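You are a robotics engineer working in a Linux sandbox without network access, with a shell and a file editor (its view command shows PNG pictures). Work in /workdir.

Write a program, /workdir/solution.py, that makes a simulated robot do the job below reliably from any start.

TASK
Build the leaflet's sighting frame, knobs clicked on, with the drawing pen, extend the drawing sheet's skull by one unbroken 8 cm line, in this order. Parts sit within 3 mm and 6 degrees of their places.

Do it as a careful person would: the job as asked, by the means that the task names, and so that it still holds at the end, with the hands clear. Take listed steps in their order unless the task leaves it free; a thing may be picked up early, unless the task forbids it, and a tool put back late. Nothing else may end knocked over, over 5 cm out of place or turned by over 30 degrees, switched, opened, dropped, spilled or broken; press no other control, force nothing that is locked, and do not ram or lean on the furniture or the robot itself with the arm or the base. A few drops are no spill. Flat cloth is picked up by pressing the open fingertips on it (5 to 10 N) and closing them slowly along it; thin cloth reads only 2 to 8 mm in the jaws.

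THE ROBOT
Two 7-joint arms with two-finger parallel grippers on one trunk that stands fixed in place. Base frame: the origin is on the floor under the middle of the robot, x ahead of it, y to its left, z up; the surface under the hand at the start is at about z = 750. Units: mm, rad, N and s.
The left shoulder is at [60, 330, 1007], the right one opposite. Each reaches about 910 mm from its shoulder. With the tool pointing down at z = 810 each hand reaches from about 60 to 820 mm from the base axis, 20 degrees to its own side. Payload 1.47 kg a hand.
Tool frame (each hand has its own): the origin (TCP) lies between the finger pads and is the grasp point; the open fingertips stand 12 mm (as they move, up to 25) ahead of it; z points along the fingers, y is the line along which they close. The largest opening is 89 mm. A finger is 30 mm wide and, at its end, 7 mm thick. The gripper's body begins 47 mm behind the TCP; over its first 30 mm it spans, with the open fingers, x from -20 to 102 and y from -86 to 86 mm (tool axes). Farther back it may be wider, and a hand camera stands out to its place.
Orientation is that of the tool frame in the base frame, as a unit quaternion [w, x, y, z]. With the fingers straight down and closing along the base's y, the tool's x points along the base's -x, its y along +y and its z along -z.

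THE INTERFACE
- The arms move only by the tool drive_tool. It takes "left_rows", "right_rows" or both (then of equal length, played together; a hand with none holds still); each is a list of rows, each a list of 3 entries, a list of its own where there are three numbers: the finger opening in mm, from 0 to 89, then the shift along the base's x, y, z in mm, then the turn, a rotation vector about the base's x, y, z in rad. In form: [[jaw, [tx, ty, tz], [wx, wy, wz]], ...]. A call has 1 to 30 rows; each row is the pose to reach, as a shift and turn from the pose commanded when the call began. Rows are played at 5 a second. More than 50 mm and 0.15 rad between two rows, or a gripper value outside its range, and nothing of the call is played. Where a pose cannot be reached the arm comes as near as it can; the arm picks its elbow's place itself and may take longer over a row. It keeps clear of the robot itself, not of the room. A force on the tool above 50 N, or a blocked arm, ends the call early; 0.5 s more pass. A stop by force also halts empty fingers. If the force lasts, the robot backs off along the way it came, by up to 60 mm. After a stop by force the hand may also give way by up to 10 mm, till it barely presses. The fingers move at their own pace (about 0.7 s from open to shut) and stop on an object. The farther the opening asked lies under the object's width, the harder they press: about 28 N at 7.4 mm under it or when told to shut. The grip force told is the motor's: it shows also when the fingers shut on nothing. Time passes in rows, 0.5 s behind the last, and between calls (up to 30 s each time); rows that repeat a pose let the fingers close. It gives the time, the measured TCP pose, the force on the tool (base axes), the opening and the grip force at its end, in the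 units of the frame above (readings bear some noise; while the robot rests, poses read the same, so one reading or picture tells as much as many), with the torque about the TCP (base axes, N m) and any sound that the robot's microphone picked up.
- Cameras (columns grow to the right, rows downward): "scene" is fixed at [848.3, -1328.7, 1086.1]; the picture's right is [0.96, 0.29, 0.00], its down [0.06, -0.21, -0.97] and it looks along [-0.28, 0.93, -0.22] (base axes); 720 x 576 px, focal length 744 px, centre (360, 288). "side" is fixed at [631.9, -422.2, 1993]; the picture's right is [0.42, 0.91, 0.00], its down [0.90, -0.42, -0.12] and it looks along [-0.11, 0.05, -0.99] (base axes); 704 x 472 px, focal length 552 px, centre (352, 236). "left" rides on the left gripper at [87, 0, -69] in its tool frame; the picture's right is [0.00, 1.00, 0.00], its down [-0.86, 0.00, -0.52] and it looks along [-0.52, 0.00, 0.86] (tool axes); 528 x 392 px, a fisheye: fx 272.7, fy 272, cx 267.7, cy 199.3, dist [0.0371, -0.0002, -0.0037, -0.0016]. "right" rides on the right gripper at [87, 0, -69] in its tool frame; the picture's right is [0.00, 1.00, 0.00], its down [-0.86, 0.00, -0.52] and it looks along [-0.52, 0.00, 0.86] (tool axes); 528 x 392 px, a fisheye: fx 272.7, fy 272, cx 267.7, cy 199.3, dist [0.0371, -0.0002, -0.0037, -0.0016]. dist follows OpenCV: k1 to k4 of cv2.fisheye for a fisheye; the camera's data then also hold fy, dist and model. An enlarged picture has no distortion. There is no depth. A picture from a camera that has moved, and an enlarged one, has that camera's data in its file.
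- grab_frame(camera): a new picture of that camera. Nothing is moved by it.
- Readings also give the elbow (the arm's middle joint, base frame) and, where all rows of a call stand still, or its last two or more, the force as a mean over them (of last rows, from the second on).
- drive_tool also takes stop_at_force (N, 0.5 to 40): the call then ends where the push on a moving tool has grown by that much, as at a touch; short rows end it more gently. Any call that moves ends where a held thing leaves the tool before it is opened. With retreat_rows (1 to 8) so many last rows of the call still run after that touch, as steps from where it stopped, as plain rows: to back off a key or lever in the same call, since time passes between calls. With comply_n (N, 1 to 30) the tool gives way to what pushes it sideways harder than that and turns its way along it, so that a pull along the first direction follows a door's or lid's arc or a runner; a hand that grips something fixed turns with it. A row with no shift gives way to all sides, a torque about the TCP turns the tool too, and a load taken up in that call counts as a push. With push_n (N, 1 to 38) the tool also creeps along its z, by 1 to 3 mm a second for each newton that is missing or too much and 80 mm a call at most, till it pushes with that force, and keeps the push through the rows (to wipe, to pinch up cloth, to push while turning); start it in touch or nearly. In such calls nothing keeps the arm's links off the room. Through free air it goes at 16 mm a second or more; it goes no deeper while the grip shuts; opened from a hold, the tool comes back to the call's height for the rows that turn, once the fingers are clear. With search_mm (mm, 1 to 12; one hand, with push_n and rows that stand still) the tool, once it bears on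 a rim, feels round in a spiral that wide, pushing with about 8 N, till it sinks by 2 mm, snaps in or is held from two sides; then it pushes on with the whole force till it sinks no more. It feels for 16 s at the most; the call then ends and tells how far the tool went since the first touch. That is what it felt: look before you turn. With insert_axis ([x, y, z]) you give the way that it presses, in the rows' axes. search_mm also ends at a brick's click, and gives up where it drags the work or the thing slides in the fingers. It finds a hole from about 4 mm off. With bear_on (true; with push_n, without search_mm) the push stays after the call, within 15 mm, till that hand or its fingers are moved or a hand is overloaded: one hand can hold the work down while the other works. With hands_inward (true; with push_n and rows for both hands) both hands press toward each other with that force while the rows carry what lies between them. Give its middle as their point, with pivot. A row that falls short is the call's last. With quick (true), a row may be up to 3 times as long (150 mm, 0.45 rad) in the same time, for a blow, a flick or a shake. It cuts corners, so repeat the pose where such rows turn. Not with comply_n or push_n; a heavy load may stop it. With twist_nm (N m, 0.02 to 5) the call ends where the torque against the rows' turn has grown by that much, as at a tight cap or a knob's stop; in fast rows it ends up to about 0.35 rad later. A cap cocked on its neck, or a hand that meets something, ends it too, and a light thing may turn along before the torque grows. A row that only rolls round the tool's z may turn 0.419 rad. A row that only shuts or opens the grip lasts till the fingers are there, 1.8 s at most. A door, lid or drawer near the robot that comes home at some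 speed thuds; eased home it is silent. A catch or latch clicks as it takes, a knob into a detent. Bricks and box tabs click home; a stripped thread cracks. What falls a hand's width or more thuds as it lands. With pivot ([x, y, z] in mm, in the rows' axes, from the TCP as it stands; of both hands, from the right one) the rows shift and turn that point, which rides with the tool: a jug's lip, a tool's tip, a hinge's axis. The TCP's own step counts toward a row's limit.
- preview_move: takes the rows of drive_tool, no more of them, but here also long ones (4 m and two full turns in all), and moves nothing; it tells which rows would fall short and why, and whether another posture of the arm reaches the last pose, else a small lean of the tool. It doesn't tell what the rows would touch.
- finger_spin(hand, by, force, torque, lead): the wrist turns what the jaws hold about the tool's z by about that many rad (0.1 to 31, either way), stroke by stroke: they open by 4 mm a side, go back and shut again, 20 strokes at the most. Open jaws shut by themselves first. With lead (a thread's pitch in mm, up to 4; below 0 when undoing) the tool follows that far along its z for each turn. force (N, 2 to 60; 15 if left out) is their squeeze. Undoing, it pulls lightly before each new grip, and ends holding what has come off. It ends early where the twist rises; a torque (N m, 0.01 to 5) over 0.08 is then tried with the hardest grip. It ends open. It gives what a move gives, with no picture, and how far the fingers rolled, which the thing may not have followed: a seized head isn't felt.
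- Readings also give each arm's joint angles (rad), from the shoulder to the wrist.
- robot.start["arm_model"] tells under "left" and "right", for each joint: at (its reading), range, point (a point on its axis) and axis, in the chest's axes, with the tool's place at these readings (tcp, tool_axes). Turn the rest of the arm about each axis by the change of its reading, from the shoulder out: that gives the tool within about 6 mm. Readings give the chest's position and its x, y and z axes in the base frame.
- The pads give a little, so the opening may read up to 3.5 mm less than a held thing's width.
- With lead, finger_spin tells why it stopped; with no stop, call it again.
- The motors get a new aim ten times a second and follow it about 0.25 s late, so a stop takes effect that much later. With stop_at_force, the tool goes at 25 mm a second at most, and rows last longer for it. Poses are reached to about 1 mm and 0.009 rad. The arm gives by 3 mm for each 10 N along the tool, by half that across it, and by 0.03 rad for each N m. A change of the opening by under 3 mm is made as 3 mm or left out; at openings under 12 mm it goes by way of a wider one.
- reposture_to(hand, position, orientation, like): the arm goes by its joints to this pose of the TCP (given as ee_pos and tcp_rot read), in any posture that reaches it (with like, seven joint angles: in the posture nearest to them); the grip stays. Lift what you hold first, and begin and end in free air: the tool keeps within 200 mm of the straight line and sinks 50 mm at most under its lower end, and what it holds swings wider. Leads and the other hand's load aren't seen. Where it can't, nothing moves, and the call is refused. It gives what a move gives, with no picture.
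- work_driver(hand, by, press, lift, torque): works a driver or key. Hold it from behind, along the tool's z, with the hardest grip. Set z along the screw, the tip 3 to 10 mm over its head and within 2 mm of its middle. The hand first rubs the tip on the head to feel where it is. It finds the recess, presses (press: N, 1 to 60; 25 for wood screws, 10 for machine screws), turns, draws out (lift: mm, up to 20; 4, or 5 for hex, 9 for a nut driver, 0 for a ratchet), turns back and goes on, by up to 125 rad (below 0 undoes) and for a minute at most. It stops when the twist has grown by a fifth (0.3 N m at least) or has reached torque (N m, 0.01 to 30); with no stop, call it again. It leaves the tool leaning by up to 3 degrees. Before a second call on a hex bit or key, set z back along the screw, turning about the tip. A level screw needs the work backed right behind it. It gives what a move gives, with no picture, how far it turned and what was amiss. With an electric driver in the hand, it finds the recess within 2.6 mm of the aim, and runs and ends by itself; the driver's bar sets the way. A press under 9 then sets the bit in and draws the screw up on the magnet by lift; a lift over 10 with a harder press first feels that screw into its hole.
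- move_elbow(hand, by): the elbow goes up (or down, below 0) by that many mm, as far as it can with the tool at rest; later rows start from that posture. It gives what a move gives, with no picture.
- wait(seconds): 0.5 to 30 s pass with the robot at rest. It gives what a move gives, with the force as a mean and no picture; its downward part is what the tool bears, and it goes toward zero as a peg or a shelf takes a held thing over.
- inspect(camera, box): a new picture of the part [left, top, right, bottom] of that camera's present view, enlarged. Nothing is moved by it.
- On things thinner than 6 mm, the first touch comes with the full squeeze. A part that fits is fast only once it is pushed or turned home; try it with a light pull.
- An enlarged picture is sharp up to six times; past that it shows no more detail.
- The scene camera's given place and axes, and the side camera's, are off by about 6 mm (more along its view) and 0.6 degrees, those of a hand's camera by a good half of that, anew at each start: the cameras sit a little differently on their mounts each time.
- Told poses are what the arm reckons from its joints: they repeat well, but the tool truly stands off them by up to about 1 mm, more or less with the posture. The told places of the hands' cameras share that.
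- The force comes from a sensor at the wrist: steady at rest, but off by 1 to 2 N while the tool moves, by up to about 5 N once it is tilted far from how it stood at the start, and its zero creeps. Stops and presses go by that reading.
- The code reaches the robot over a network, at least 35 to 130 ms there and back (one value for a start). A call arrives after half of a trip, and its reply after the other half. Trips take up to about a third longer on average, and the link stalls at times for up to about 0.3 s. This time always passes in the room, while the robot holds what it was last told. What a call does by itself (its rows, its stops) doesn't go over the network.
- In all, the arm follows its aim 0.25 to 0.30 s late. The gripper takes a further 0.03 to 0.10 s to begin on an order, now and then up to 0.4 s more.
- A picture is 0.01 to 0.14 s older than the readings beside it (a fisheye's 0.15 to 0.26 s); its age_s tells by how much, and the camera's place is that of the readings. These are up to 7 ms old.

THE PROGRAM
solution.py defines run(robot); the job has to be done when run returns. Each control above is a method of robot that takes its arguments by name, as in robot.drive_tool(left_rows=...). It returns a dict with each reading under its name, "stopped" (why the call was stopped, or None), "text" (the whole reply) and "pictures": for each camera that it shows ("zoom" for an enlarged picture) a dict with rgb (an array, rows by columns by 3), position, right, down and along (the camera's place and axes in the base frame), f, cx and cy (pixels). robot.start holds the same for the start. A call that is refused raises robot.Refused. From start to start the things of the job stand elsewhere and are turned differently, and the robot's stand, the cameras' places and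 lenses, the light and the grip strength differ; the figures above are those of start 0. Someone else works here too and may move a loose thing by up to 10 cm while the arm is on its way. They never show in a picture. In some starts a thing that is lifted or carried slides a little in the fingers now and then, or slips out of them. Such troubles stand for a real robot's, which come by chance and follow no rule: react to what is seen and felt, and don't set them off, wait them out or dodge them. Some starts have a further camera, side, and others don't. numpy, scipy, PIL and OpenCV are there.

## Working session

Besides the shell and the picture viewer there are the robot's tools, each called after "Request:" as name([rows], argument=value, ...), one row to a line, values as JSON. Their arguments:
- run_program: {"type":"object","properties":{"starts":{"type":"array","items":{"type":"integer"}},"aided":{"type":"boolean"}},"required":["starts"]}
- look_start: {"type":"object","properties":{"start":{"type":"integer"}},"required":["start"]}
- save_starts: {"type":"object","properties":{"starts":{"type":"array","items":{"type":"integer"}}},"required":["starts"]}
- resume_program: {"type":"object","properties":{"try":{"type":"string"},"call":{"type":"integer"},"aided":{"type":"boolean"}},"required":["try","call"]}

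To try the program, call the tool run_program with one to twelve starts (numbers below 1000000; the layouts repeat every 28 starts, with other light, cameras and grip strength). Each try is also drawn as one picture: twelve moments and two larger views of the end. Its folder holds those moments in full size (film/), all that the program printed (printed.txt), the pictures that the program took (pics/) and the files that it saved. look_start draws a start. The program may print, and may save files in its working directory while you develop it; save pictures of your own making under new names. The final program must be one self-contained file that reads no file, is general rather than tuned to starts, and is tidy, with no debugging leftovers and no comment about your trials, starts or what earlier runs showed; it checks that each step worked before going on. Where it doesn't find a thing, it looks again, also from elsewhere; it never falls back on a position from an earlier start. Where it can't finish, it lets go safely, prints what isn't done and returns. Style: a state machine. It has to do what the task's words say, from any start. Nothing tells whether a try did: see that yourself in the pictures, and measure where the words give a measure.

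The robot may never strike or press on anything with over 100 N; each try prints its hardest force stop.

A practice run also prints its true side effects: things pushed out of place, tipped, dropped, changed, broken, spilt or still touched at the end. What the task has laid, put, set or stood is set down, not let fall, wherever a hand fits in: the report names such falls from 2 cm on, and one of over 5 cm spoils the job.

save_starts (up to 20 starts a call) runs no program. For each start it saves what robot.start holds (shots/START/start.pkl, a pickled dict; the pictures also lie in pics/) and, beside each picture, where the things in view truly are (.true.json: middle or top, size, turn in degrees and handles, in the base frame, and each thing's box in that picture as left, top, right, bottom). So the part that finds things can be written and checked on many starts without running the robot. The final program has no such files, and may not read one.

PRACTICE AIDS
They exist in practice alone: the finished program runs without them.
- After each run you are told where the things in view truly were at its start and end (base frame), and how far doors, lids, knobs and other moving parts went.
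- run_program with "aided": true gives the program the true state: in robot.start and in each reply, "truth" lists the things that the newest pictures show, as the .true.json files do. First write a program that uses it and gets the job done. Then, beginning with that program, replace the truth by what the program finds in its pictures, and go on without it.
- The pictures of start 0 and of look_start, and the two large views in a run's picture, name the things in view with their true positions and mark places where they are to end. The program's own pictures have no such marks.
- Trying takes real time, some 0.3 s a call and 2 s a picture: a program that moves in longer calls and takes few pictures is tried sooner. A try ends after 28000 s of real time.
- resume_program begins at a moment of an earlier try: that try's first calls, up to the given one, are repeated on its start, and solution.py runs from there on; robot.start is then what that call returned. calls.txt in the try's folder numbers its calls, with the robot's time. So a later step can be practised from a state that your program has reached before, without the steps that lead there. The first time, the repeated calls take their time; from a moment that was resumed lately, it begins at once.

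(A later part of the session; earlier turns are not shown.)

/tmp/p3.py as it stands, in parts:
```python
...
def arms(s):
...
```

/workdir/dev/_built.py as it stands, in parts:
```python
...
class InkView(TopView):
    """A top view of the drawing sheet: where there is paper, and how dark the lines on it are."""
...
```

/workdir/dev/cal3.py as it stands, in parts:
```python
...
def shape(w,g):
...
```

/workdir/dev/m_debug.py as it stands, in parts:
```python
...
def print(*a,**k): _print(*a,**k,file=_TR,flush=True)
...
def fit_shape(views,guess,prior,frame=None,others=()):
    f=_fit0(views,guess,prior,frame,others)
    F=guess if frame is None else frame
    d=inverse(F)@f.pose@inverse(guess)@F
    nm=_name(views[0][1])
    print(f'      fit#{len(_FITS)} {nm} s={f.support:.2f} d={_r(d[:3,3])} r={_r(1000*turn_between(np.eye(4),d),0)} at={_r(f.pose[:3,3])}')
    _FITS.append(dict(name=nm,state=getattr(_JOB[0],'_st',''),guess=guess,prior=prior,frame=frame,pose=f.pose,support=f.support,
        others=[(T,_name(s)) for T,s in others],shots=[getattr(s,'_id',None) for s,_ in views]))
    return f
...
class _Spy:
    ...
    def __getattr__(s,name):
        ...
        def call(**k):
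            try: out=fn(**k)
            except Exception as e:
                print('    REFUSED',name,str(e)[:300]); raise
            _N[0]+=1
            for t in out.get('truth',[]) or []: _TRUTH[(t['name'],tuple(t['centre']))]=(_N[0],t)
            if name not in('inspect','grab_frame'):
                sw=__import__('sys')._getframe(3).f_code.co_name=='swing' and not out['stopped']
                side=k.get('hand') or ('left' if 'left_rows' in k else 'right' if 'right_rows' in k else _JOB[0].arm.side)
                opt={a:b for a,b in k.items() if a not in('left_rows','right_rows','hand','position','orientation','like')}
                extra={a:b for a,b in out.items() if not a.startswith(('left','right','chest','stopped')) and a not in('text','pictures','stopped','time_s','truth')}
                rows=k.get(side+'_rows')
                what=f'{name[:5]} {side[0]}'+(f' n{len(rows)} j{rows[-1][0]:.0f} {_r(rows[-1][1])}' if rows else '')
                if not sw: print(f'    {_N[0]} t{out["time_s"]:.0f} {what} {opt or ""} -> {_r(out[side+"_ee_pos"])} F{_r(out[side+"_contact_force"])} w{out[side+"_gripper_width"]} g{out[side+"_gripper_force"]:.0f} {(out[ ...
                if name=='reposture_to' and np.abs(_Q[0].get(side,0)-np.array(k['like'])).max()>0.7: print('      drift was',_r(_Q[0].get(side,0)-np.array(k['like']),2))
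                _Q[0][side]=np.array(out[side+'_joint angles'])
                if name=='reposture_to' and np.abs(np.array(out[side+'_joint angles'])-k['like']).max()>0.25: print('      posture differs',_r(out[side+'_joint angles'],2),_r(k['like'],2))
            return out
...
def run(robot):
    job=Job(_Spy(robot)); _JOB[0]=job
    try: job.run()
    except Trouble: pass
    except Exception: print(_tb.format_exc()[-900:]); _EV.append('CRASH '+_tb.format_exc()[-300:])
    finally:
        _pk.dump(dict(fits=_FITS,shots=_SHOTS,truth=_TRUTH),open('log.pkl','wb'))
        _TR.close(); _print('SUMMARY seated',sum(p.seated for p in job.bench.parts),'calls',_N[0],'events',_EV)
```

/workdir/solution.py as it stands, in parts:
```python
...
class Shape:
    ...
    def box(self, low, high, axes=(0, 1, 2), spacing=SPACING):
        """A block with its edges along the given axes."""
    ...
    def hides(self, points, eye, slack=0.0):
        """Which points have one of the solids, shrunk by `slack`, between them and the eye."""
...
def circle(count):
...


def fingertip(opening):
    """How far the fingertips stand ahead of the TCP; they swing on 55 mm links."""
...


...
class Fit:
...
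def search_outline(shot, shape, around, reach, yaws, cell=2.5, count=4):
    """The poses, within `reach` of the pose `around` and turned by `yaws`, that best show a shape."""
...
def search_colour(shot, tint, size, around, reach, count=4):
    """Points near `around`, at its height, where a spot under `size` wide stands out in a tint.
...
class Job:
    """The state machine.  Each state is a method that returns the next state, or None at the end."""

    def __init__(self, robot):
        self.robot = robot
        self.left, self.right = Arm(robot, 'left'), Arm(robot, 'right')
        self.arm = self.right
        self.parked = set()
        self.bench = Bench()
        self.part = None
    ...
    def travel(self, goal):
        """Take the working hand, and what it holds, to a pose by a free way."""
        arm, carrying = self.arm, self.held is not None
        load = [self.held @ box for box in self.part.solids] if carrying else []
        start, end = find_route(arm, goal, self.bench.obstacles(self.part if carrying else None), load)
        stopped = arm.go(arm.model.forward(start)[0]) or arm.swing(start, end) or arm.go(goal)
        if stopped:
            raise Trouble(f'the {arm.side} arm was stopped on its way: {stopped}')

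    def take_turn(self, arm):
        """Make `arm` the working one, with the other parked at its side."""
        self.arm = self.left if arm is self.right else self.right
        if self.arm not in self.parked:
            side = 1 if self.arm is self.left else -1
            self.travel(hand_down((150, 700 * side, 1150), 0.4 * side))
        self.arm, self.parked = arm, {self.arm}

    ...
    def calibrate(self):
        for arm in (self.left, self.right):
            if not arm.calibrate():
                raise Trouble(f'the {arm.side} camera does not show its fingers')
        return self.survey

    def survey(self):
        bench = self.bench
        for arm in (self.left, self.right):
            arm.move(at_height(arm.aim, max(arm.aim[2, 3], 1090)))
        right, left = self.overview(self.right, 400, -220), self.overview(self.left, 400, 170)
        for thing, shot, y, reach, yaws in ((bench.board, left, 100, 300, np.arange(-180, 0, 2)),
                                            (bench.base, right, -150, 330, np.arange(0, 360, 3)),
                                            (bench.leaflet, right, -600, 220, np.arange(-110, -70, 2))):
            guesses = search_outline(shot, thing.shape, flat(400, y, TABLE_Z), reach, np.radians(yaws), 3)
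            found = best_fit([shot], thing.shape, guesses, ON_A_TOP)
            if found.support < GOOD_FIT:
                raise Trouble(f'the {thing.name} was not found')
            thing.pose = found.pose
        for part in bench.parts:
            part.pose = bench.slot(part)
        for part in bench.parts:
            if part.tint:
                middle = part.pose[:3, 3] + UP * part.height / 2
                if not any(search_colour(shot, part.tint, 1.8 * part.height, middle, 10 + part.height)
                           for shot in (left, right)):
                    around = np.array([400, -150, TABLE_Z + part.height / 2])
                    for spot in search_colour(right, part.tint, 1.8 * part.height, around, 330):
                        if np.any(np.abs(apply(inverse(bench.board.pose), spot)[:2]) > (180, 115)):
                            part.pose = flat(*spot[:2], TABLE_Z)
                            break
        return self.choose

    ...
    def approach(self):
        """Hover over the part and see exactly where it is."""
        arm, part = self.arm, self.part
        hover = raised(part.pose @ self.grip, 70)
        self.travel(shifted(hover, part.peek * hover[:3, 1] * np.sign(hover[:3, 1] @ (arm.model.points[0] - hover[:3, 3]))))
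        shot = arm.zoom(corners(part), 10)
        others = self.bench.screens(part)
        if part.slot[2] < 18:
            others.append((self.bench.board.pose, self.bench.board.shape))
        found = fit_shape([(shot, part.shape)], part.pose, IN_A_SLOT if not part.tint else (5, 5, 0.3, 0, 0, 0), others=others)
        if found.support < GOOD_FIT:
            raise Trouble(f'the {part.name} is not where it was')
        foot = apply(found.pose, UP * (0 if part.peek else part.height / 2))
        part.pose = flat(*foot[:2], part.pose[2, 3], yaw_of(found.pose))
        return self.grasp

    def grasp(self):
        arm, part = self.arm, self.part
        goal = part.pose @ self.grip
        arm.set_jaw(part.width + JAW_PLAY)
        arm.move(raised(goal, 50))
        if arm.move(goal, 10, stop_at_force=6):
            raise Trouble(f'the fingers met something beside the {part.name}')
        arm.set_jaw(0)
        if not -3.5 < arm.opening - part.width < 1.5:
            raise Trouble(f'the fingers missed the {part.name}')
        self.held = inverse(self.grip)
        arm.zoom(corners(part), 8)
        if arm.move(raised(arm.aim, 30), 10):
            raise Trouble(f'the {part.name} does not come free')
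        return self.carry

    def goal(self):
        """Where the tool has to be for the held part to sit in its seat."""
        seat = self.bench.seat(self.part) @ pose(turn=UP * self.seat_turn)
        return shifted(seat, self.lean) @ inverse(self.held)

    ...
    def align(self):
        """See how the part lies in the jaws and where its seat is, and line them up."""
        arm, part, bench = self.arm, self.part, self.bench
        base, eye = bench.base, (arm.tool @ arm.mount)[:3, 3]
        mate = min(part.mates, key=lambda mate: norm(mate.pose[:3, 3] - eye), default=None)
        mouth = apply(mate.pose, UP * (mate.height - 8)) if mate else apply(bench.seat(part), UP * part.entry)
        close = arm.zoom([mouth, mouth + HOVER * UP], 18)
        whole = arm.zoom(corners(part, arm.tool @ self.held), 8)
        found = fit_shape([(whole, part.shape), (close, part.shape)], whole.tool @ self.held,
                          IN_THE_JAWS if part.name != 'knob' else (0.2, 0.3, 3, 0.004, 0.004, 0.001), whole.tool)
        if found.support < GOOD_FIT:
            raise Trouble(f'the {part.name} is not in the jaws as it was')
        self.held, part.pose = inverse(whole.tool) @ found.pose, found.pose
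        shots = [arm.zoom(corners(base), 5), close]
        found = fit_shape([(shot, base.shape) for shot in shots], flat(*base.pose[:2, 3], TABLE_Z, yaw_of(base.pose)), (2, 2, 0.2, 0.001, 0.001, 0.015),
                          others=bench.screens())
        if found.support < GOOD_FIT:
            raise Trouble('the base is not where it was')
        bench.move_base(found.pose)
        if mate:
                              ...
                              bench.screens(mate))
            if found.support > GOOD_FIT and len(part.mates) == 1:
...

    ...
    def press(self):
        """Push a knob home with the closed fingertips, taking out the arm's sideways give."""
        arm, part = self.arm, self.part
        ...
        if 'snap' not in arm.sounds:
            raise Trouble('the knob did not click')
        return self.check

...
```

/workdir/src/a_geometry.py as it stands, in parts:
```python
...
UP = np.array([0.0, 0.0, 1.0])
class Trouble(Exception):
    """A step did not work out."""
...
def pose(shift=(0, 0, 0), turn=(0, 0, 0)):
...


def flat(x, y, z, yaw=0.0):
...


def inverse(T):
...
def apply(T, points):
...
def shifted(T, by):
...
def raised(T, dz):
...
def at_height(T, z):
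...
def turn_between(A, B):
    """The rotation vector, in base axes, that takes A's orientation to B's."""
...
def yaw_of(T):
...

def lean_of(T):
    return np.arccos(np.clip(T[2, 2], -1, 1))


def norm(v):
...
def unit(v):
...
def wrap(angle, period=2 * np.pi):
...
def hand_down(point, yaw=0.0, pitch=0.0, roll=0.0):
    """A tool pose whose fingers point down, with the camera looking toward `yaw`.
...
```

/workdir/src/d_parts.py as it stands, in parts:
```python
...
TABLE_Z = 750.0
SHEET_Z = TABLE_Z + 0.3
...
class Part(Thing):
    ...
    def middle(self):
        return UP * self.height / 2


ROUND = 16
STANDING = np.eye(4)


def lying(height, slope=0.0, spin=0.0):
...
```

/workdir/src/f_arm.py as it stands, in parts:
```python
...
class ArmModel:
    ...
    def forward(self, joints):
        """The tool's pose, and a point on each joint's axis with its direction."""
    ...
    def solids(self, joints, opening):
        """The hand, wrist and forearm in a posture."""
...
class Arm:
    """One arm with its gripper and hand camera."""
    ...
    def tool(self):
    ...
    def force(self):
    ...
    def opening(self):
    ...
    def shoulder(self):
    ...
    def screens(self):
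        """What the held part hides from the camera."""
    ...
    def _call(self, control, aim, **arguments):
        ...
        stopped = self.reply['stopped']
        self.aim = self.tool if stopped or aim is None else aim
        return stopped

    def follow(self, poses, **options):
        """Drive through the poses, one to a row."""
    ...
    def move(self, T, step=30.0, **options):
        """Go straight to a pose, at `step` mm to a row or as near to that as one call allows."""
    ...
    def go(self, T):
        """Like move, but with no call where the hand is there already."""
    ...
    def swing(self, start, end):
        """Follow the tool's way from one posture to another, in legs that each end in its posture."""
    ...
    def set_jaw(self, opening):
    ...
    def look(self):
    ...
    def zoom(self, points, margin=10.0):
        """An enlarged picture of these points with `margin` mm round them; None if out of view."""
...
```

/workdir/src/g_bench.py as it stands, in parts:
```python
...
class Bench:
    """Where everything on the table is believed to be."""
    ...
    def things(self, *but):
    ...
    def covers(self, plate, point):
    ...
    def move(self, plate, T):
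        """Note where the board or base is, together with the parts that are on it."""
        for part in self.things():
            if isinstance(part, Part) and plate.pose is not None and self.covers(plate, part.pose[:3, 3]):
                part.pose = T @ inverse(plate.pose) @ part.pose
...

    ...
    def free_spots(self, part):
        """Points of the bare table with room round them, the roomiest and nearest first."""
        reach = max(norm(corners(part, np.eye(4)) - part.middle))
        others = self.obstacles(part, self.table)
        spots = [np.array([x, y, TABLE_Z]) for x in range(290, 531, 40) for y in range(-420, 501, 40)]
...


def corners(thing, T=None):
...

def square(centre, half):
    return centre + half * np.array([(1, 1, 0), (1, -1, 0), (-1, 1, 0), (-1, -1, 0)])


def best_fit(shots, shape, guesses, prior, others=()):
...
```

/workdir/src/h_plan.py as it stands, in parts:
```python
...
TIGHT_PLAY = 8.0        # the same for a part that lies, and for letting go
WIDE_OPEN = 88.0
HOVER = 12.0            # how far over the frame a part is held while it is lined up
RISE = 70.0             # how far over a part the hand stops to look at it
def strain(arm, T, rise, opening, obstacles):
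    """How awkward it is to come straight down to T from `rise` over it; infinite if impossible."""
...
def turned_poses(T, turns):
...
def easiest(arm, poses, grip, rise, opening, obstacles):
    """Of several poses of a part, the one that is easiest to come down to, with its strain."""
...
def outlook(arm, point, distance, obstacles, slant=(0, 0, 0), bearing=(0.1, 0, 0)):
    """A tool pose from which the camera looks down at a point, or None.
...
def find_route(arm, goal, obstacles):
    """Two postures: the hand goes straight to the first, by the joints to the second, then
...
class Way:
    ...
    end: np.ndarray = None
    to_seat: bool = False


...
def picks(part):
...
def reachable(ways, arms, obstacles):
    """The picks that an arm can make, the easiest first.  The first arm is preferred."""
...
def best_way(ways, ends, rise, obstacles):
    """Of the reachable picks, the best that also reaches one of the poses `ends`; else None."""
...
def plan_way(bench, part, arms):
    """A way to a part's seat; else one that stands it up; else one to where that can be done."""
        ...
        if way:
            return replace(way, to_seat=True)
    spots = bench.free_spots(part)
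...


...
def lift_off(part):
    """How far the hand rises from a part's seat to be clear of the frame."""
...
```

```bash
cd /workdir; export OMP_NUM_THREADS=1 OPENBLAS_NUM_THREADS=1; python - <<'E'
p='src/h_plan.py'; s=open(p).read()
s=s.replace("    to_seat: bool = False\n","    purpose: str = 'lay'            # or 'seat', or 'draw'\n")
s=s.replace("return replace(way, to_seat=True)","return replace(way, purpose='seat')")
s=s.rstrip()+'''


# ---------------------------------------------------------------------------- the line

LINE_LENGTH = 82.0


def writing_poses(T, point, slope):
    """The pen, which lies as in the pose T, with its tip on a point and its back raised to `slope`."""
    axis = T[:3, 2]
    tilted = pose(turn=unit(np.cross(axis, UP)) * (slope - np.arcsin(axis[2]))) @ shifted(T, -T[:3, 3])
    return [flat(*point, yaw) @ tilted for yaw in np.arange(16) * np.pi / 8]


def plan_pen_way(bench, arms, home, drawn):
    """A grip on the pen that can write with it, or once that is done put it back at `home`."""
    pen, obstacles = bench.pen, bench.obstacles(bench.pen)
    ways = reachable(picks(pen), arms, obstacles)
    if drawn:
        return best_way(ways, turned_poses(home, 36), RISE, obstacles)
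    point = np.r_[home[:2, 3], SHEET_Z]
    for slope in (1.05, 0.9, 0.75):
        way = best_way(ways, writing_poses(pen.pose, point, slope), 30, obstacles)
        if way:
            return replace(way, purpose='draw')
    return None


def plan_line(view):
    """Both ends of a line that starts on the sketch and runs on over blank paper."""
    sketch = view.sketch()
    start = sketch[np.argmin(sketch[:, 0])]
    return np.r_[start, SHEET_Z], np.r_[start + [0, -LINE_LENGTH], SHEET_Z]


'''
open(p,'w').write(s)
p='src/f_arm.py'; s=open(p).read()
s=s.replace('''        self.aim = self.tool if stopped or aim is None else aim
''','''        self.aim = self.tool if stopped or aim is None else aim
        if self.part and self.opening < 1.5:
            raise Trouble(f'the {self.part.name} slipped out of the fingers')
''')
open(p,'w').write(s)
E
cat > src/j_job.py <<'E'
# ---------------------------------------------------------------------------- the job

GOOD_FIT = 0.4
MAX_SETBACKS = 8        # for any one part

# How far a pose may be off, along and about the axes, when it is fitted anew.
ON_A_TOP = (3, 3, 0.5, 0.002, 0.002, 0.03)
IN_A_SLOT = (2, 2, 0.3, 0.025, 0.005, 0.02)
ANYHOW = (3, 3, 4, 0.08, 0.08, 0.04)
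IN_THE_JAWS = (3, 0.15, 3, 0.0012, 0.05, 0.0012)
SLID_DOWN = (0.2, 0.15, 3, 0.0012, 0.004, 0.0012)


class Job:
    """The state machine.  Each state is a method that returns the next state, or None at the end."""

    def __init__(self, robot):
        self.robot = robot
        self.arms = [Arm(robot, 'right'), Arm(robot, 'left')]       # the working arm comes first
        self.parked = False                                         # whether the other is out of the way
        self.bench = Bench()
        self.part = self.way = self.home = self.line = None
        self.drawn = False
        self.setbacks = 0
        self.lean = np.zeros(3)                                     # how far the part's mate stands off its place

    def run(self):
        state = self.calibrate
        while state:
            try:
                state = state()
            except (Trouble, self.robot.Refused) as trouble:
                print(f'Setback: {trouble}')
                self.setbacks += 1
                state = self.recover if self.setbacks <= MAX_SETBACKS else self.give_up

    # ------------------------------------------------------------------ getting about

    @property
    def arm(self):
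        return self.arms[0]

    def travel(self, arm, goal):
        """Take a hand, and what it holds, to a pose by a free way."""
        other = self.arms[arm is self.arm]
        obstacles = [*self.bench.obstacles(), *other.model.solids(other.joints, other.opening)]
        start, end = find_route(arm, goal, np.array(obstacles))
        if arm.go(arm.model.forward(start)[0]) or arm.swing(start, end) or arm.go(goal):
            raise Trouble(f'the {arm.side} arm was stopped on its way')

    def park(self, arm):
        side = np.sign(arm.shoulder[1])
        self.travel(arm, hand_down((150, 700 * side, 1150), 0.4 * side))

    def take_turn(self, arm):
        """Make `arm` the working one, with the other parked at its side."""
        if arm is not self.arm:
            self.arms.reverse()
            self.parked = False
        if not self.parked:
            self.park(self.arms[1])
            self.parked = True

    def view(self, points, distance, **how):
        """An enlarged picture of some points from above; None if the camera cannot get there."""
        goal = outlook(self.arm, np.mean(points, axis=0), distance, self.bench.obstacles(), **how)
        if goal is None:
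            return None
        self.travel(self.arm, goal)
        return self.arm.zoom(points)

    # ------------------------------------------------------------------ finding things

    def calibrate(self):
        for arm in self.arms:
            arm.go(at_height(arm.aim, max(arm.aim[2, 3], 1090)))
            if not arm.calibrate():
                raise Trouble(f'the {arm.side} camera does not show its fingers')
        return self.survey

    def survey(self):
        """Look over the table with both hands and find the board, the base and the leaflet."""
        bench, shots, first = self.bench, {}, self.part is None
        self.parked = False
        for arm in self.arms:
            self.travel(arm, hand_down((400, 170 if arm.side == 'left' else -220, 1090), 0.0, 0.35))
            shots[arm.side] = arm.look()
        self.find_large(bench.board, shots['left'], 100, 300, range(-180, 0, 2))
        self.find_large(bench.base, shots['right'], -150, 330, range(0, 360, 3))
        self.find_large(bench.leaflet, shots['right'], -600, 220, range(-110, -70, 2))
        if first:
            self.find_parts(shots['left'], shots['right'])
        return self.use if self.arm.part else self.choose

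    def find_large(self, thing, shot, y, reach, degrees):
        """Find one of the large things in an overview; one that was found before may have been moved."""
        around, yaws, known = flat(400, y, TABLE_Z), np.radians(degrees), thing.pose is not None
        if known:
            around, reach, yaws = thing.pose, 130, np.radians(range(-45, 46, 3))
        others = [*self.bench.screens(thing), *self.arm.screens()]
        guesses = search_outline(shot, thing.shape, around, reach, yaws, 3)
        found = best_fit([shot], thing.shape, guesses, ON_A_TOP, others)
        if known and best_fit([shot], thing.shape, [thing.pose], np.divide(ON_A_TOP, 3), others).support > found.support - 0.06:
            return
        if found.support < GOOD_FIT:
            raise Trouble(f'the {thing.name} was not found')
        self.bench.move(thing, levelled(found.pose, TABLE_Z))

    def find_parts(self, left, right):
        """Take the parts to be in their places on the board; the small ones may stand beside it."""
        bench, board = self.bench, self.bench.board
        parts = [part for part in bench.parts if part.slot]
        board.pose = max(turned_poses(board.pose, 2), key=lambda T: sum(
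            best_fit([left], part.shape, [T @ pose(part.slot)], IN_A_SLOT).support for part in parts[:3]))
        for part in parts:
            part.pose = board.pose @ pose(part.slot)
            if part.tint is None or any(search_colour(shot, part.tint, 1.8 * part.height, apply(part.pose, part.middle),
                                                      10 + part.height) for shot in (left, right)):
                continue
            spots = search_colour(right, part.tint, 1.8 * part.height, [400, -150, TABLE_Z] + part.middle, 330)
            spots = [spot for spot in spots if not bench.covers(board, spot)]
            part.pose = flat(*spots[0][:2], TABLE_Z) if spots else None

    def search(self):
        """Look for a part whose place is not known: where it was last seen, then all over the table."""
        part, bench = self.part, self.bench
        spots = [np.array([x, y, TABLE_Z]) for x in (370, 650) for y in (-420, -160, 100, 360)]
        near = np.array([600, -50, TABLE_Z]) if part.last_seen is None else np.r_[part.last_seen[:2], TABLE_Z]
        for slant in ((0, 0, 0), (0.3, 0.3, 0)):
            for spot in [near, *sorted(spots, key=lambda spot: norm(spot - near))]:
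                self.take_turn(min(self.arms, key=lambda arm: norm(spot - arm.shoulder) - 200 * (arm is self.arm)))
                shot = self.view(square(spot, SEARCH_REACH), 340, slant=slant)
                guesses = guess_poses(shot, part, spot, bench) if shot else []
                part.pose = self.confirm(guesses) if guesses else None
                if part.pose is not None:
                    return self.check if part.slot and is_near(part, bench.seat(part), 3) else self.choose
        print(f'The {part.name} cannot be found.')
        return self.give_up

    def confirm(self, guesses):
        """Look closely at guesses of the part's pose, and at the best from a second side; None if all fail."""
        part, others, looks = self.part, self.bench.screens(), []
        for T in guesses:
            shot = self.arm.zoom(corners(part, T))
            if shot:
                looks.append((fit_shape([(shot, part.shape)], T, ON_A_TOP, pivot(part, T), others), shot))
        level, shot = max(looks, key=lambda look: look[0].evidence, default=(Fit(None, 0, 0), None))
        if level.evidence < GOOD_FIT - 0.1:
            return None
        T, views = level.pose, [(shot, part.shape)]
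        sides = circle(6) * 0.5 + unit(shot.eye - T[:3, 3]) * (1, 1, 0)
        for slant in sorted(sides, key=lambda slant: hidden_share(part, T, slant, others)):
            second = self.view(corners(part, T), 280, slant=slant)
            if second:
                views.append((second, part.shape))
                break
        level, free = (fit_shape(views, T, prior, pivot(part, T), others) for prior in (ON_A_TOP, ANYHOW))
        found = free if free.support > level.support + 0.04 else level
        return found.pose if found.evidence > GOOD_FIT + 0.1 else None

    # ------------------------------------------------------------------ taking a part

    def choose(self):
        """Pick the next part, and the arm and grip that suit both its place and where it goes."""
        bench = self.bench
        part = next((part for part in bench.parts if not part.done), None)
        if part is not self.part:
            self.part, self.setbacks = part, 0
        if part is None:
            return self.withdraw
        if part.pose is None:
            return self.search
        if part is bench.pen:
            self.way = plan_pen_way(bench, self.arms, part.pose if self.home is None else self.home, self.drawn)
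        else:
            self.way = plan_way(bench, part, self.arms)
        if self.way is None:
            raise Trouble(f'there is no way to take the {part.name}')
        part.pose = self.way.starts[0]
        self.take_turn(self.way.arm)
        return self.approach

    def approach(self):
        """Hover over the part and see exactly where it is."""
        arm, part, T = self.arm, self.part, self.part.pose
        hover = raised(T @ self.way.grip, RISE)
        aside = hover[:3, 1] * np.sign(hover[:3, 1] @ (arm.shoulder - hover[:3, 3]))
        self.travel(arm, shifted(hover, part.peek * aside))
        if arm.jaw < WIDE_OPEN:
            arm.set_jaw(WIDE_OPEN)
        views, others = [(arm.zoom(corners(part)), part.shape)], self.bench.screens(part)
        if lean_of(T) > 0.02:
            found = fit_shape(views, T, (2, 2, 0.5, 0.01, 0.01, 0.02), pivot(part, T), others)
            part.pose = found.pose
        else:
            found = fit_shape(views, T, (5, 5, 0.3, 0, 0, 0) if part.tint else IN_A_SLOT, others=others)
            foot = apply(found.pose, 0 * UP if part.peek else part.middle)
            part.pose = flat(*foot[:2], T[2, 3], yaw_of(found.pose))
        if found.support < GOOD_FIT:
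            raise Trouble(f'the {part.name} is not where it was')
        return self.grasp

    def grasp(self):
        arm, part, way = self.arm, self.part, self.way
        goal = part.pose @ way.grip
        arm.set_jaw(way.width + way.play)
        arm.move(raised(goal, 40))
        if arm.move(goal, 10, stop_at_force=4):
            if (arm.tool - goal)[2, 3] > 3:
                raise Trouble(f'the fingers met something beside the {part.name}')
            arm.move(raised(arm.aim, 1))
        arm.set_jaw(0)
        if not -3.5 < arm.opening - way.width < 1.5:
            raise Trouble(f'the fingers missed the {part.name}')
        if part is self.bench.pen and self.home is None:
            self.home = part.pose
        arm.part, arm.held = part, shifted(inverse(way.grip), apply(inverse(arm.tool), goal[:3, 3]) * (1, 0, 1))
        part.pose = None
        if arm.move(raised(arm.aim, 30), 10):
            raise Trouble(f'the {part.name} does not come free')
        return self.use

    def use(self):
        """Go on with the held part."""
        if self.way.purpose == 'seat':
            return self.carry
        if self.way.purpose == 'draw':
            return self.read_sketch if self.line is None else self.draw
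        return self.lay

    def measure_held(self, *close_ups):
        """See how the part lies in the jaws, in case that it has slid."""
        arm, part = self.arm, self.part
        whole = arm.zoom(corners(part, arm.tool @ arm.held), 8)
        views = [(shot, part.shape) for shot in (whole, *close_ups) if shot]
        found = fit_shape(views, whole.tool @ arm.held, SLID_DOWN if part.name == 'knob' else IN_THE_JAWS, whole.tool)
        if found.support < GOOD_FIT:
            raise Trouble(f'the {part.name} is not in the jaws as it was')
        arm.held = inverse(whole.tool) @ found.pose

    def let_go(self, rise):
        arm, part = self.arm, self.part
        part.pose, arm.part = arm.tool @ arm.held, None
        arm.set_jaw(self.way.width + TIGHT_PLAY)
        arm.move(raised(arm.aim, rise), 20)

    def lay(self):
        """Set the held part down at the end of its way."""
        arm, part, end = self.arm, self.part, self.way.end
        goal = end @ inverse(arm.held)
        self.travel(arm, raised(goal, 35))
        arm.move(raised(goal, -6), 5, stop_at_force=3)
        if (arm.tool - goal)[2, 3] > 12:
            raise Trouble(f'something is in the way of the {part.name}')
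        self.let_go(RISE)
        part.pose = end
        return self.check if part is self.bench.pen else self.choose

    # ------------------------------------------------------------------ seating a part

    def seat(self):
        """The held part's pose in its seat, turned as its way has it."""
        seat = self.bench.seat(self.part)
        return min(turned_poses(seat, self.part.turns), key=lambda T: norm(turn_between(T, self.way.end)))

    def goal(self):
        """Where the tool has to be for the held part to sit in its seat."""
        return shifted(self.seat(), self.lean) @ inverse(self.arm.held)

    def carry(self):
        self.lean = np.zeros(3)
        self.travel(self.arm, raised(self.goal(), self.part.entry + HOVER))
        return self.align

    def align(self):
        """See how the part lies in the jaws and where its seat is, and line them up."""
        arm, part, bench, base = self.arm, self.part, self.bench, self.bench.base
        eye = (arm.tool @ arm.mount)[:3, 3]
        mate = min(part.mates, key=lambda mate: norm(mate.pose[:3, 3] - eye), default=None)
        mouth = apply(mate.pose, UP * (mate.height - 8)) if mate else apply(self.seat(), UP * part.entry)
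        close = arm.zoom([mouth, mouth + HOVER * UP], 18)
        self.measure_held(close)
        views = [(shot, base.shape) for shot in (arm.zoom(corners(base), 5), close) if shot]
        found = fit_shape(views, base.pose, (2, 2, 0.2, 0.001, 0.001, 0.015),
                          others=[*bench.screens(base), *arm.screens()])
        if found.support < GOOD_FIT:
            raise Trouble('the base is not where it was')
        bench.move(base, levelled(found.pose, TABLE_Z))
        if len(part.mates) == 1:
            found = fit_shape([(close, mate.shape)], mate.pose, (1, 1, 0.3, 0.003, 0.003, 0.01), pose(mouth),
                              [*bench.screens(mate), *arm.screens()])
            if found.support > GOOD_FIT:
                top = UP * (mate.height - 8)
                self.lean = (apply(found.pose, top) - apply(bench.seat(mate), top)) * (1, 1, 0)
        arm.move(raised(self.goal(), part.entry + 2), 10)
        return self.insert

    def insert(self):
        """Lower the part until it touches; where it lands on a rim, feel round for the opening."""
        arm, part, goal = self.arm, self.part, self.goal()
        arm.sounds = ''
        for feel in (True, True, False):
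            arm.move(raised(goal, part.fall or -3), 5, stop_at_force=5)
            short = (arm.tool - goal)[2, 3] - part.fall
            if short < (7.5 if part.name == 'knob' else 3.5):
                return self.release
            if feel:
                arm.follow([arm.aim] * 2, push_n=8, search_mm=3, insert_axis=[0, 0, -1])
                arm.move(at_height(goal, arm.tool[2, 3] + 1))
        raise Trouble(f'the {part.name} stops {short:.0f} mm short of its seat')

    def release(self):
        self.let_go(lift_off(self.part))
        self.part.pose = shifted(self.seat(), self.lean)
        return self.press if self.part.name == 'knob' else self.check

    def press(self):
        """Push a knob home with the closed fingertips, taking out the arm's sideways give."""
        arm, part = self.arm, self.part
        touch = hand_down((0, 0, part.height + fingertip(0)))
        touch = easiest(arm, turned_poses(part.pose, ROUND), touch, 40, 0, self.bench.obstacles(part))[0] @ touch
        arm.set_jaw(0)
        self.travel(arm, raised(touch, 12))
        arm.move(raised(touch, -4), 4, stop_at_force=3)
        for _ in range(16):
            if 'snap' in arm.sounds or arm.force[2] > 42:
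                break
            arm.move(shifted(arm.aim, [*(touch - arm.tool)[:2, 3], -np.clip(0.3 * (48 - arm.force[2]), 1, 3)]))
        arm.move(raised(touch, 40), 4)
        if 'snap' not in arm.sounds:
            raise Trouble('the knob did not click')
        return self.check

    def check(self):
        """See that the part is where it belongs."""
        arm, part, bench = self.arm, self.part, self.bench
        arm.set_jaw(WIDE_OPEN)
        found = fit_shape([(arm.zoom(corners(part)), part.shape)], part.pose, (1.5, 1.5, 1.5, 0.015, 0.015, 0.03),
                          pivot(part, part.pose), bench.screens(part))
        placed, part.pose = part.pose, found.pose
        if found.support < GOOD_FIT or not is_near(part, placed, 15 if part is bench.pen else 3):
            raise Trouble(f'the {part.name} is not in its place')
        part.pose, part.done = placed, True
        return self.choose

    # ------------------------------------------------------------------ drawing

    def read_sheet(self, centre, reach):
        """A top view of the sheet round a point, taken past the held pen; None if there is none."""
        centre = np.r_[centre[:2], SHEET_Z]
        shot = self.view(square(centre, reach), 280, bearing=(0.1, 0.3, 0))
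        return InkView(shot, centre, reach, self.arm.screens()) if shot else None

    def read_sketch(self):
        """Find the sketch and settle where the line goes."""
        for offset in [0 * UP, *150 * circle(6)]:
            view = self.read_sheet(self.home[:3, 3] + offset, 120)
            if view and len(view.sketch()) > 300:
                self.line = plan_line(self.read_sheet(view.sketch().mean(0), 120))
                return self.draw
        raise Trouble('the sketch was not found')

    def draw(self):
        """Set the pen's tip on the sketch and draw the line in one stroke."""
        arm, (start, end), obstacles = self.arm, self.line, self.bench.obstacles()
        grip, slope = inverse(arm.held), np.pi / 2 - lean_of(self.way.end)
        T = min(writing_poses(self.way.starts[0], start, slope), key=lambda T: sum(
            strain(arm, shifted(T, way) @ grip, 30, self.way.width, obstacles) for way in (0, end - start)))
        self.travel(arm, raised(T @ grip, 25))
        self.measure_held()
        goal = T @ inverse(arm.held)
        arm.move(raised(goal, 6), 10)
        arm.rest()
        free = arm.force
        if not arm.move(raised(goal, -8), 1, stop_at_force=2):
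            raise Trouble('the pen does not meet the paper')
        goal = at_height(goal, arm.tool[2, 3] - 2)
        arm.move(goal)
        arm.rest()
        print('DBG press', (arm.force - free).round(1))
        arm.move(shifted(goal, end - start), 3)
        arm.rest()
        print('DBG press', (arm.force - free).round(1))
        arm.move(raised(arm.aim, 30), 6)
        return self.check_line

    def check_line(self):
        start, end = self.line
        view = self.read_sheet((start + end) / 2, 70)
        self.drawn = True
        home = easiest(self.arm, turned_poses(self.home, 36), inverse(self.arm.held), RISE,
                       self.way.width + TIGHT_PLAY, self.bench.obstacles())[0]
        self.way = replace(self.way, purpose='lay', end=home)
        return self.lay

    # ------------------------------------------------------------------ setbacks and endings

    def recover(self):
        """Get clear, and forget where the part was unless it is still held."""
        arm, part = self.arm, self.part
        if part is None:
            return self.calibrate
        if arm.part and arm.opening < 1.5:
            part.last_seen, arm.part = apply(arm.tool @ arm.held, part.middle), None
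        elif part.pose is not None:
            part.last_seen, part.pose = apply(part.pose, part.middle), None
        if not arm.part:
            arm.set_jaw(min(WIDE_OPEN, arm.opening + TIGHT_PLAY))
        arm.move(raised(arm.aim, np.clip(1000 - arm.aim[2, 3], 0, 150)), 10)
        if not arm.part:
            arm.set_jaw(WIDE_OPEN)
        return self.survey

    def give_up(self):
        print('Not done:', ', '.join(part.name for part in self.bench.parts if not part.done))
        return None

    def withdraw(self):
        self.park(self.arm)
        return None


def run(robot):
    Job(robot).run()
E
python - <<'E'
p='/workdir/src/g_bench.py'; s=open(p).read()
s=s.replace('''def square(centre''','''def pivot(part, T):
    """A level frame in the middle of a part that is in the pose T."""
    return pose(apply(T, part.middle))


def is_near(part, T, distance):
    """Whether a part is in the pose T, give or take its symmetry, `distance` and 5 degrees."""
    apart = inverse(T) @ part.pose
    twist = 0 if part.turns == ROUND else wrap(yaw_of(apart), 2 * np.pi / part.turns)
    offset = (apply(apart, part.middle) - part.middle) * (1, 1, 0.75)
    return norm(offset) < distance and max(lean_of(apart), abs(twist)) < np.radians(5)


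def hidden_share(part, T, slant, others):
    """How much of a part in the pose T other things hide from a slanted view."""
    points = corners(part, T)
    eye = points.mean(0) + 280 * unit(UP + slant)
    return np.mean([shape.hides(apply(inverse(P), points), apply(inverse(P), eye)) for P, shape in others])


SEARCH_REACH = 150.0


def guess_poses(shot, part, spot, bench):
    """The poses round a spot of the table in which a picture is most likely to show a part."""
    guesses = [bench.board.pose @ pose(part.slot), bench.seat(part)] if part.slot else []
    for rest in part.rests:
        upright_and_round = part.turns == ROUND and rest is STANDING
        yaws = np.arange(0, 2 * np.pi, 7 if upright_and_round else min(0.3, 5 / part.size))
        for T in search_outline(shot, part.shape, pose(spot + 9 * UP) @ rest, SEARCH_REACH, yaws, 1.5):
            ray = apply(T, part.middle) - shot.eye
            guesses.append(shifted(T, ray / ray[2] * (bench.level(apply(T, part.middle)) - TABLE_Z - 9)))
    taken = [apply(other.pose, other.middle) for other in bench.parts if other.pose is not None]
    fits = [fit_shape([(shot, part.shape)], T, ON_A_TOP, pivot(part, T), bench.screens()) for T in guesses
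            if all(norm(apply(T, part.middle) - point) > 12 for point in taken)]
    return [fit.pose for fit in sorted(fits, key=lambda fit: -fit.evidence)[:3] if fit.evidence > 0.25]


def square(centre''')
s=s.replace('''        """Note where the board or base is, together with the parts that are on it."""
        for part in self.things():
            if isinstance(part, Part) and plate.pose is not None and self.covers(plate, part.pose[:3, 3]):''','''        """Note where a large thing is, together with the parts that are on it."""
        for part in self.parts:
            if part.pose is not None and plate.pose is not None and self.covers(plate, part.pose[:3, 3]):''')
s=s.replace("        reach = max(norm(corners(part, np.eye(4)) - part.middle))\n","        reach = part.size\n")
open(p,'w').write(s)
p='/workdir/src/d_parts.py'; s=open(p).read()
s=s.replace('''        return UP * self.height / 2
''','''        return UP * self.height / 2

    @property
    def size(self):
        """How far it reaches from its middle."""
        return max(norm(np.abs(box[:3, 3] - self.middle) + np.diag(box)[:3]) for box in self.solids)
''')
open(p,'w').write(s)
p='/workdir/src/a_geometry.py'; s=open(p).read()
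s=s.replace('''def lean_of(T):''','''def levelled(T, z):
    return flat(*T[:2, 3], z, yaw_of(T))


def lean_of(T):''')
open(p,'w').write(s)
p='/workdir/dev/m_debug.py'; s=open(p).read()
s=s.replace("sum(p.seated for p in","sum(p.done for p in")
s=s.replace("    try: job.run()\n","    if '_hook' in globals(): _hook(job)\n    try: job.run()\n")
s=s.replace("s={f.support:.2f}","s={f.support:.2f}/{f.in_view:.1f}")
s=s.replace("    print(f'      fit#","    if __import__('sys')._getframe(1).f_code.co_name not in('guess_poses',) and __import__('sys')._getframe(2).f_code.co_name not in('guess_poses','best_fit') or f.support>0.55: print(f'      fit#")
s=s.replace("sw=__import__('sys')._getframe(3).f_code.co_name=='swing' and not out['stopped']","sw=__import__('sys')._getframe(3).f_code.co_name in('swing','go','set_jaw') or __import__('sys')._getframe(4).f_code.co_name=='go'; sw=sw and not out['stopped'] and not out.get('heard')")
open(p,'w').write(s)
E
cat > dev/h_pen.py <<'E'
def _hook(job):
    c0=Job.find_parts
    def fp(self,*a):
        c0(self,*a)
        for p in self.bench.parts[:-1]: p.done=True
    Job.find_parts=fp
    global MAX_SETBACKS; MAX_SETBACKS=1
E
grep -n "def shifted" -A4 src/a_geometry.py | head -5; python dev/build.py dev/m_debug.py dev/h_pen.py; grep _STATES= solution.py
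```

```text
44:def shifted(T, by):
45-    T = T.copy()
46-    T[:3, 3] += by
47-    return T
48-
_STATES='align approach calibrate carry check check_line choose draw give_up grasp insert lay press read_sketch recover release search support survey use withdraw'
```

Request:
run_program(starts=[2])

```text
start 2: the program ran to its end; ended at 126 s after 80 calls; force stops 0; side effects: none; picture: runs/021_start2/film.png
truly, at the start (base frame, mm): frame base middle [448.0, -197.0, 761.0], turned 3.0 degrees; grooved post middle [480.0, 87.0, 836.0], turned -96.0 degrees; grooved post middle [472.0, 12.0, 836.0], turned -96.0 degrees; bottom rail middle [359.0, 244.0, 778.0], turned -96.0 degrees; grid pane middle [491.0, 226.0, 806.0], turned -96.0 degrees; top rail middle [423.0, 228.0, 780.0], turned -96.0 degrees; sight rod middle [413.0, 78.0, 790.0], turned -96.0 degrees; sight sleeve middle [407.0, 13.0, 788.0], turned -96.0 degrees; peep sight middle [329.0, 137.0, 792.0], turned -96.0 degrees; post knob middle [338.0, 76.0, 778.0], turned -96.0 degrees; post knob middle [314.0, -154.0, 760.0], turned 81.0 degrees; drawing pen middle [747.0, -25.0, 756.0], turned -173.0 degrees; drawing sheet middle [750.0, -154.0, 750.0], its own corners [[602.0, 51.0, 750.0], [600.0, -360.0, 758.0], [898.0, -360.0, 754.0], [898.0, 60.0, 754.0]], 100% lying open; frame board middle [405.0, 149.0, 764.0], turned -96.0 degrees; brown wrapping paper middle [724.0, 303.0, 752.0], its own corners [[603.0, 415.0, 750.0], [658.0, 191.0, 752.0], [850.0, 179.0, 753.0], [790.0, 484.0, 756.0]], 100% lying open; buff packing paper middle [759.0, 308.0, 752.0], its own corners [[639.0, 474.0, 756.0], [644.0, 161.0, 760.0], [874.0, 154.0, 761.0], [879.0, 474.0,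 756.0]], 100% lying open
truly, at the end (base frame, mm): frame base middle [448.0, -197.0, 761.0], turned 3.0 degrees; grooved post middle [480.0, 87.0, 836.0], turned -96.0 degrees; grooved post middle [472.0, 12.0, 836.0], turned -96.0 degrees; bottom rail middle [359.0, 244.0, 778.0], turned -96.0 degrees; grid pane middle [491.0, 226.0, 806.0], turned -96.0 degrees; top rail middle [423.0, 228.0, 780.0], turned -96.0 degrees; sight rod middle [413.0, 78.0, 790.0], turned -96.0 degrees; sight sleeve middle [407.0, 13.0, 788.0], turned -96.0 degrees; peep sight middle [329.0, 137.0, 792.0], turned -96.0 degrees; post knob middle [338.0, 76.0, 778.0], turned -96.0 degrees; post knob middle [314.0, -154.0, 760.0], turned 81.0 degrees; drawing pen middle [747.0, -25.0, 756.0], turned -175.0 degrees; drawing sheet middle [746.0, -156.0, 750.0], its own corners [[595.0, 46.0, 750.0], [602.0, -365.0, 758.0], [900.0, -359.0, 754.0], [890.0, 61.0, 754.0]], 100% lying open; frame leaflet middle [418.0, -531.0, 883.0], turned -87.0 degrees
SUMMARY seated 11 calls 80 events []
```

```bash
cd /workdir; dev/pl 021 | cut -c1-170
```

```text
 == calibrate 
 fit#0 hand s=0.81/0.5 d=[3.8 -0.8 -7.1] r=[-0 0 -4] at=[4.3 4.0 -5.7]
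 fit#1 hand s=0.90/0.5 d=[-1.7 -1.3 0.2] r=[-6 -0 1] at=[0.6 -1.8 0.3]
 == survey 
 drift was [1.28 -0.19 -1.08 0.00 -0.20 0.00 0.24]
 drift was [1.58 -0.38 -1.28 -0.00 -0.32 0.02 0.36]
 fit#2 board s=0.73/1.0 d=[1.3 -1.5 -0.6] r=[-1 -1 10] at=[404.3 149.8 749.4]
 fit#3 board s=0.38/1.0 d=[0.7 5.0 -0.1] r=[0 0 0] at=[309.0 153.3 749.9]
 fit#4 board s=0.54/0.9 d=[-3.6 0.3 -0.5] r=[-1 -1 13] at=[406.6 175.6 749.5]
 fit#5 board s=0.50/1.0 d=[1.9 0.9 -0.1] r=[0 0 -18] at=[379.7 152.1 749.9]
 fit#6 base s=0.71/1.0 d=[-0.3 -0.4 -0.0] r=[0 -0 -7] at=[447.7 -198.4 750.0]
 fit#7 base s=0.49/1.0 d=[-1.9 -0.9 0.1] r=[0 0 -19] at=[443.9 -104.0 750.1]
 fit#8 base s=0.38/1.0 d=[1.8 0.6 -0.1] r=[0 0 -12] at=[399.6 -241.2 749.9]
 fit#9 base s=0.32/1.0 d=[6.4 -3.3 -0.1] r=[-0 -0 -45] at=[428.2 -291.6 749.9]
 fit#10 leaflet s=0.58/0.7 d=[0.5 0.8 -0.0] r=[-1 -1 -2] at=[427.9 -531.5 750.0]
 fit#11 leaflet s=0.35/0.8 d=[4.1 3.1 -0.0] r=[0 -0 -0] at=[409.3 -384.9 750.0]
 fit#12 leaflet s=0.40/0.7 d=[-0.2 2.1 -0.0] r=[0 0 9] at=[366.1 -533.8 750.0]
 fit#13 leaflet s=0.38/0.6 d=[4.1 1.9 0.0] r=[1 1 5] at=[492.8 -528.6 750.0]
 fit#14 post s=0.61/0.5 d=[3.5 2.7 0.0] r=[15 -5 -5] at=[474.1 9.1 754.0]
 fit#15 post s=0.58/1.0 d=[1.4 2.1 0.0] r=[12 1 -2] at=[480.7 85.9 754.0]
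 fit#16 bottom rail s=0.80/1.0 d=[0.5 0.6 0.0] r=[-1 1 -1] at=[358.6 244.0 768.0]
 fit#17 post s=0.22/1.0 d=[6.9 -7.1 -0.2] r=[34 6 8] at=[344.7 293.0 753.8]
 fit#18 post s=0.21/1.0 d=[-0.3 -3.9 -0.7] r=[75 0 0] at=[333.8 211.5 753.3]
 fit#19 bottom rail s=0.10/1.0 d=[-0.2 -1.5 0.0] r=[-4 0 5] at=[452.0 54.7 768.0]
 == choose 
 == search drawing pen
 fit#20 drawing pen s=0.77/1.0 d=[1.7 -3.9 0.1] r=[0 0 -25] at=[753.8 -89.1 756.1]
 fit#24 drawing pen s=0.74/1.0 d=[-0.0 -0.3 0.2] r=[0 0 -1] at=[753.7 -89.5 756.4]
 fit#25 drawing pen s=0.46/1.0 d=[0.6 -2.6 0.2] r=[0 0 -8] at=[734.9 85.2 756.3]
 fit#26 drawing pen s=0.42/1.0 d=[-0.8 5.6 -0.0] r=[-0 -0 11] at=[734.4 80.2 756.0]
 fit#27 drawing pen s=0.68/1.0 d=[0.2 0.9 -0.6] r=[0 0 2] at=[754.0 -88.5 755.7]
 fit#28 drawing pen s=0.68/1.0 d=[0.2 0.9 -0.7] r=[3 0 2] at=[754.1 -88.6 755.4]
 == choose drawing pen
 == approach drawing pen
 fit#29 drawing pen s=0.75/1.0 d=[-0.2 -1.0 0.3] r=[4 0 2] at=[754.0 -89.5 755.7]
 == grasp drawing pen
 36 t53 drive r n1 j20 [-0.1 -1.1 -29.8] -> [743.2 -25.9 822.3] F[-0.4 -0.2 -0.7] w19.5 g0 
 37 t55 drive r n4 j20 [0.0 0.0 -40.0] {sf: 4} -> [742.9 -25.3 782.2] F[-0.4 0.7 -0.1] w19.5 g0 
 39 t58 drive r n3 j0 [0.0 0.0 30.0] -> [743.3 -25.2 811.7] F[-0.3 0.5 -0.2] w11.7 g28 
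 == use drawing pen
 == read_sketch drawing pen
 == draw drawing pen
 fit#30 drawing pen s=0.62/0.7 d=[-0.6 0.1 1.3] r=[-1 12 1] at=[756.2 -70.0 774.7]
 51 t74 drive r n2 j0 [-1.0 0.2 -18.2] -> [762.6 -64.9 826.8] F[-2.8 -1.0 -2.7] w11.7 g28 
 52 t75 wait r {'seconds': 0.5} -> [762.5 -65.1 826.4] F[-3.0 -1.1 -2.7] w11.7 g28 
 53 t78 drive r n14 j0 [0.0 0.0 -14.0] {sf: 2} -> [762.9 -65.3 818.4] F[-3.4 -1.4 -2.3] w11.7 g28 STOP 11 (right) FORCE 
 54 t79 drive r n1 j0 [-0.5 0.0 -2.0] -> [762.4 -65.6 818.4] F[-2.6 -1.5 -0.6] w11.7 g28 
 55 t80 wait r {'seconds': 0.5} -> [762.4 -65.6 818.4] F[-2.1 -1.6 -0.1] w11.7 g28 
DBG press [ 0.9 -0.5 2.6]
 56 t86 drive r n28 j0 [0.0 -82.0 0.0] -> [761.7 -147.3 817.4] F[-3.2 -0.8 -2.7] w11.7 g28 
 57 t87 wait r {'seconds': 0.5} -> [761.7 -146.8 817.2] F[-3.2 -0.8 -2.9] w11.7 g28 
DBG press [-0.2 0.3 -0.2]
 58 t89 drive r n5 j0 [0.0 0.0 30.0] -> [762.1 -146.9 846.5] F[-3.0 -1.1 -2.8] w11.7 g28 
 == check_line drawing pen
 == lay drawing pen
 67 t105 drive r n9 j0 [0.1 0.0 -41.0] {sf: 3} -> [742.9 -25.4 781.9] F[0.4 0.2 1.5] w11.7 g27 STOP 9 (right) FORCE 
 69 t107 drive r n4 j20 [0.0 0.0 70.0] -> [742.9 -25.5 852.0] F[-0.4 0.5 -0.2] w20.4 g0 
 == check drawing pen
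 fit#31 drawing pen s=0.76/1.0 d=[-0.4 0.3 1.5] r=[14 1 -24] at=[751.9 -89.4 756.2]
 == choose drawing pen
 == withdraw 
```

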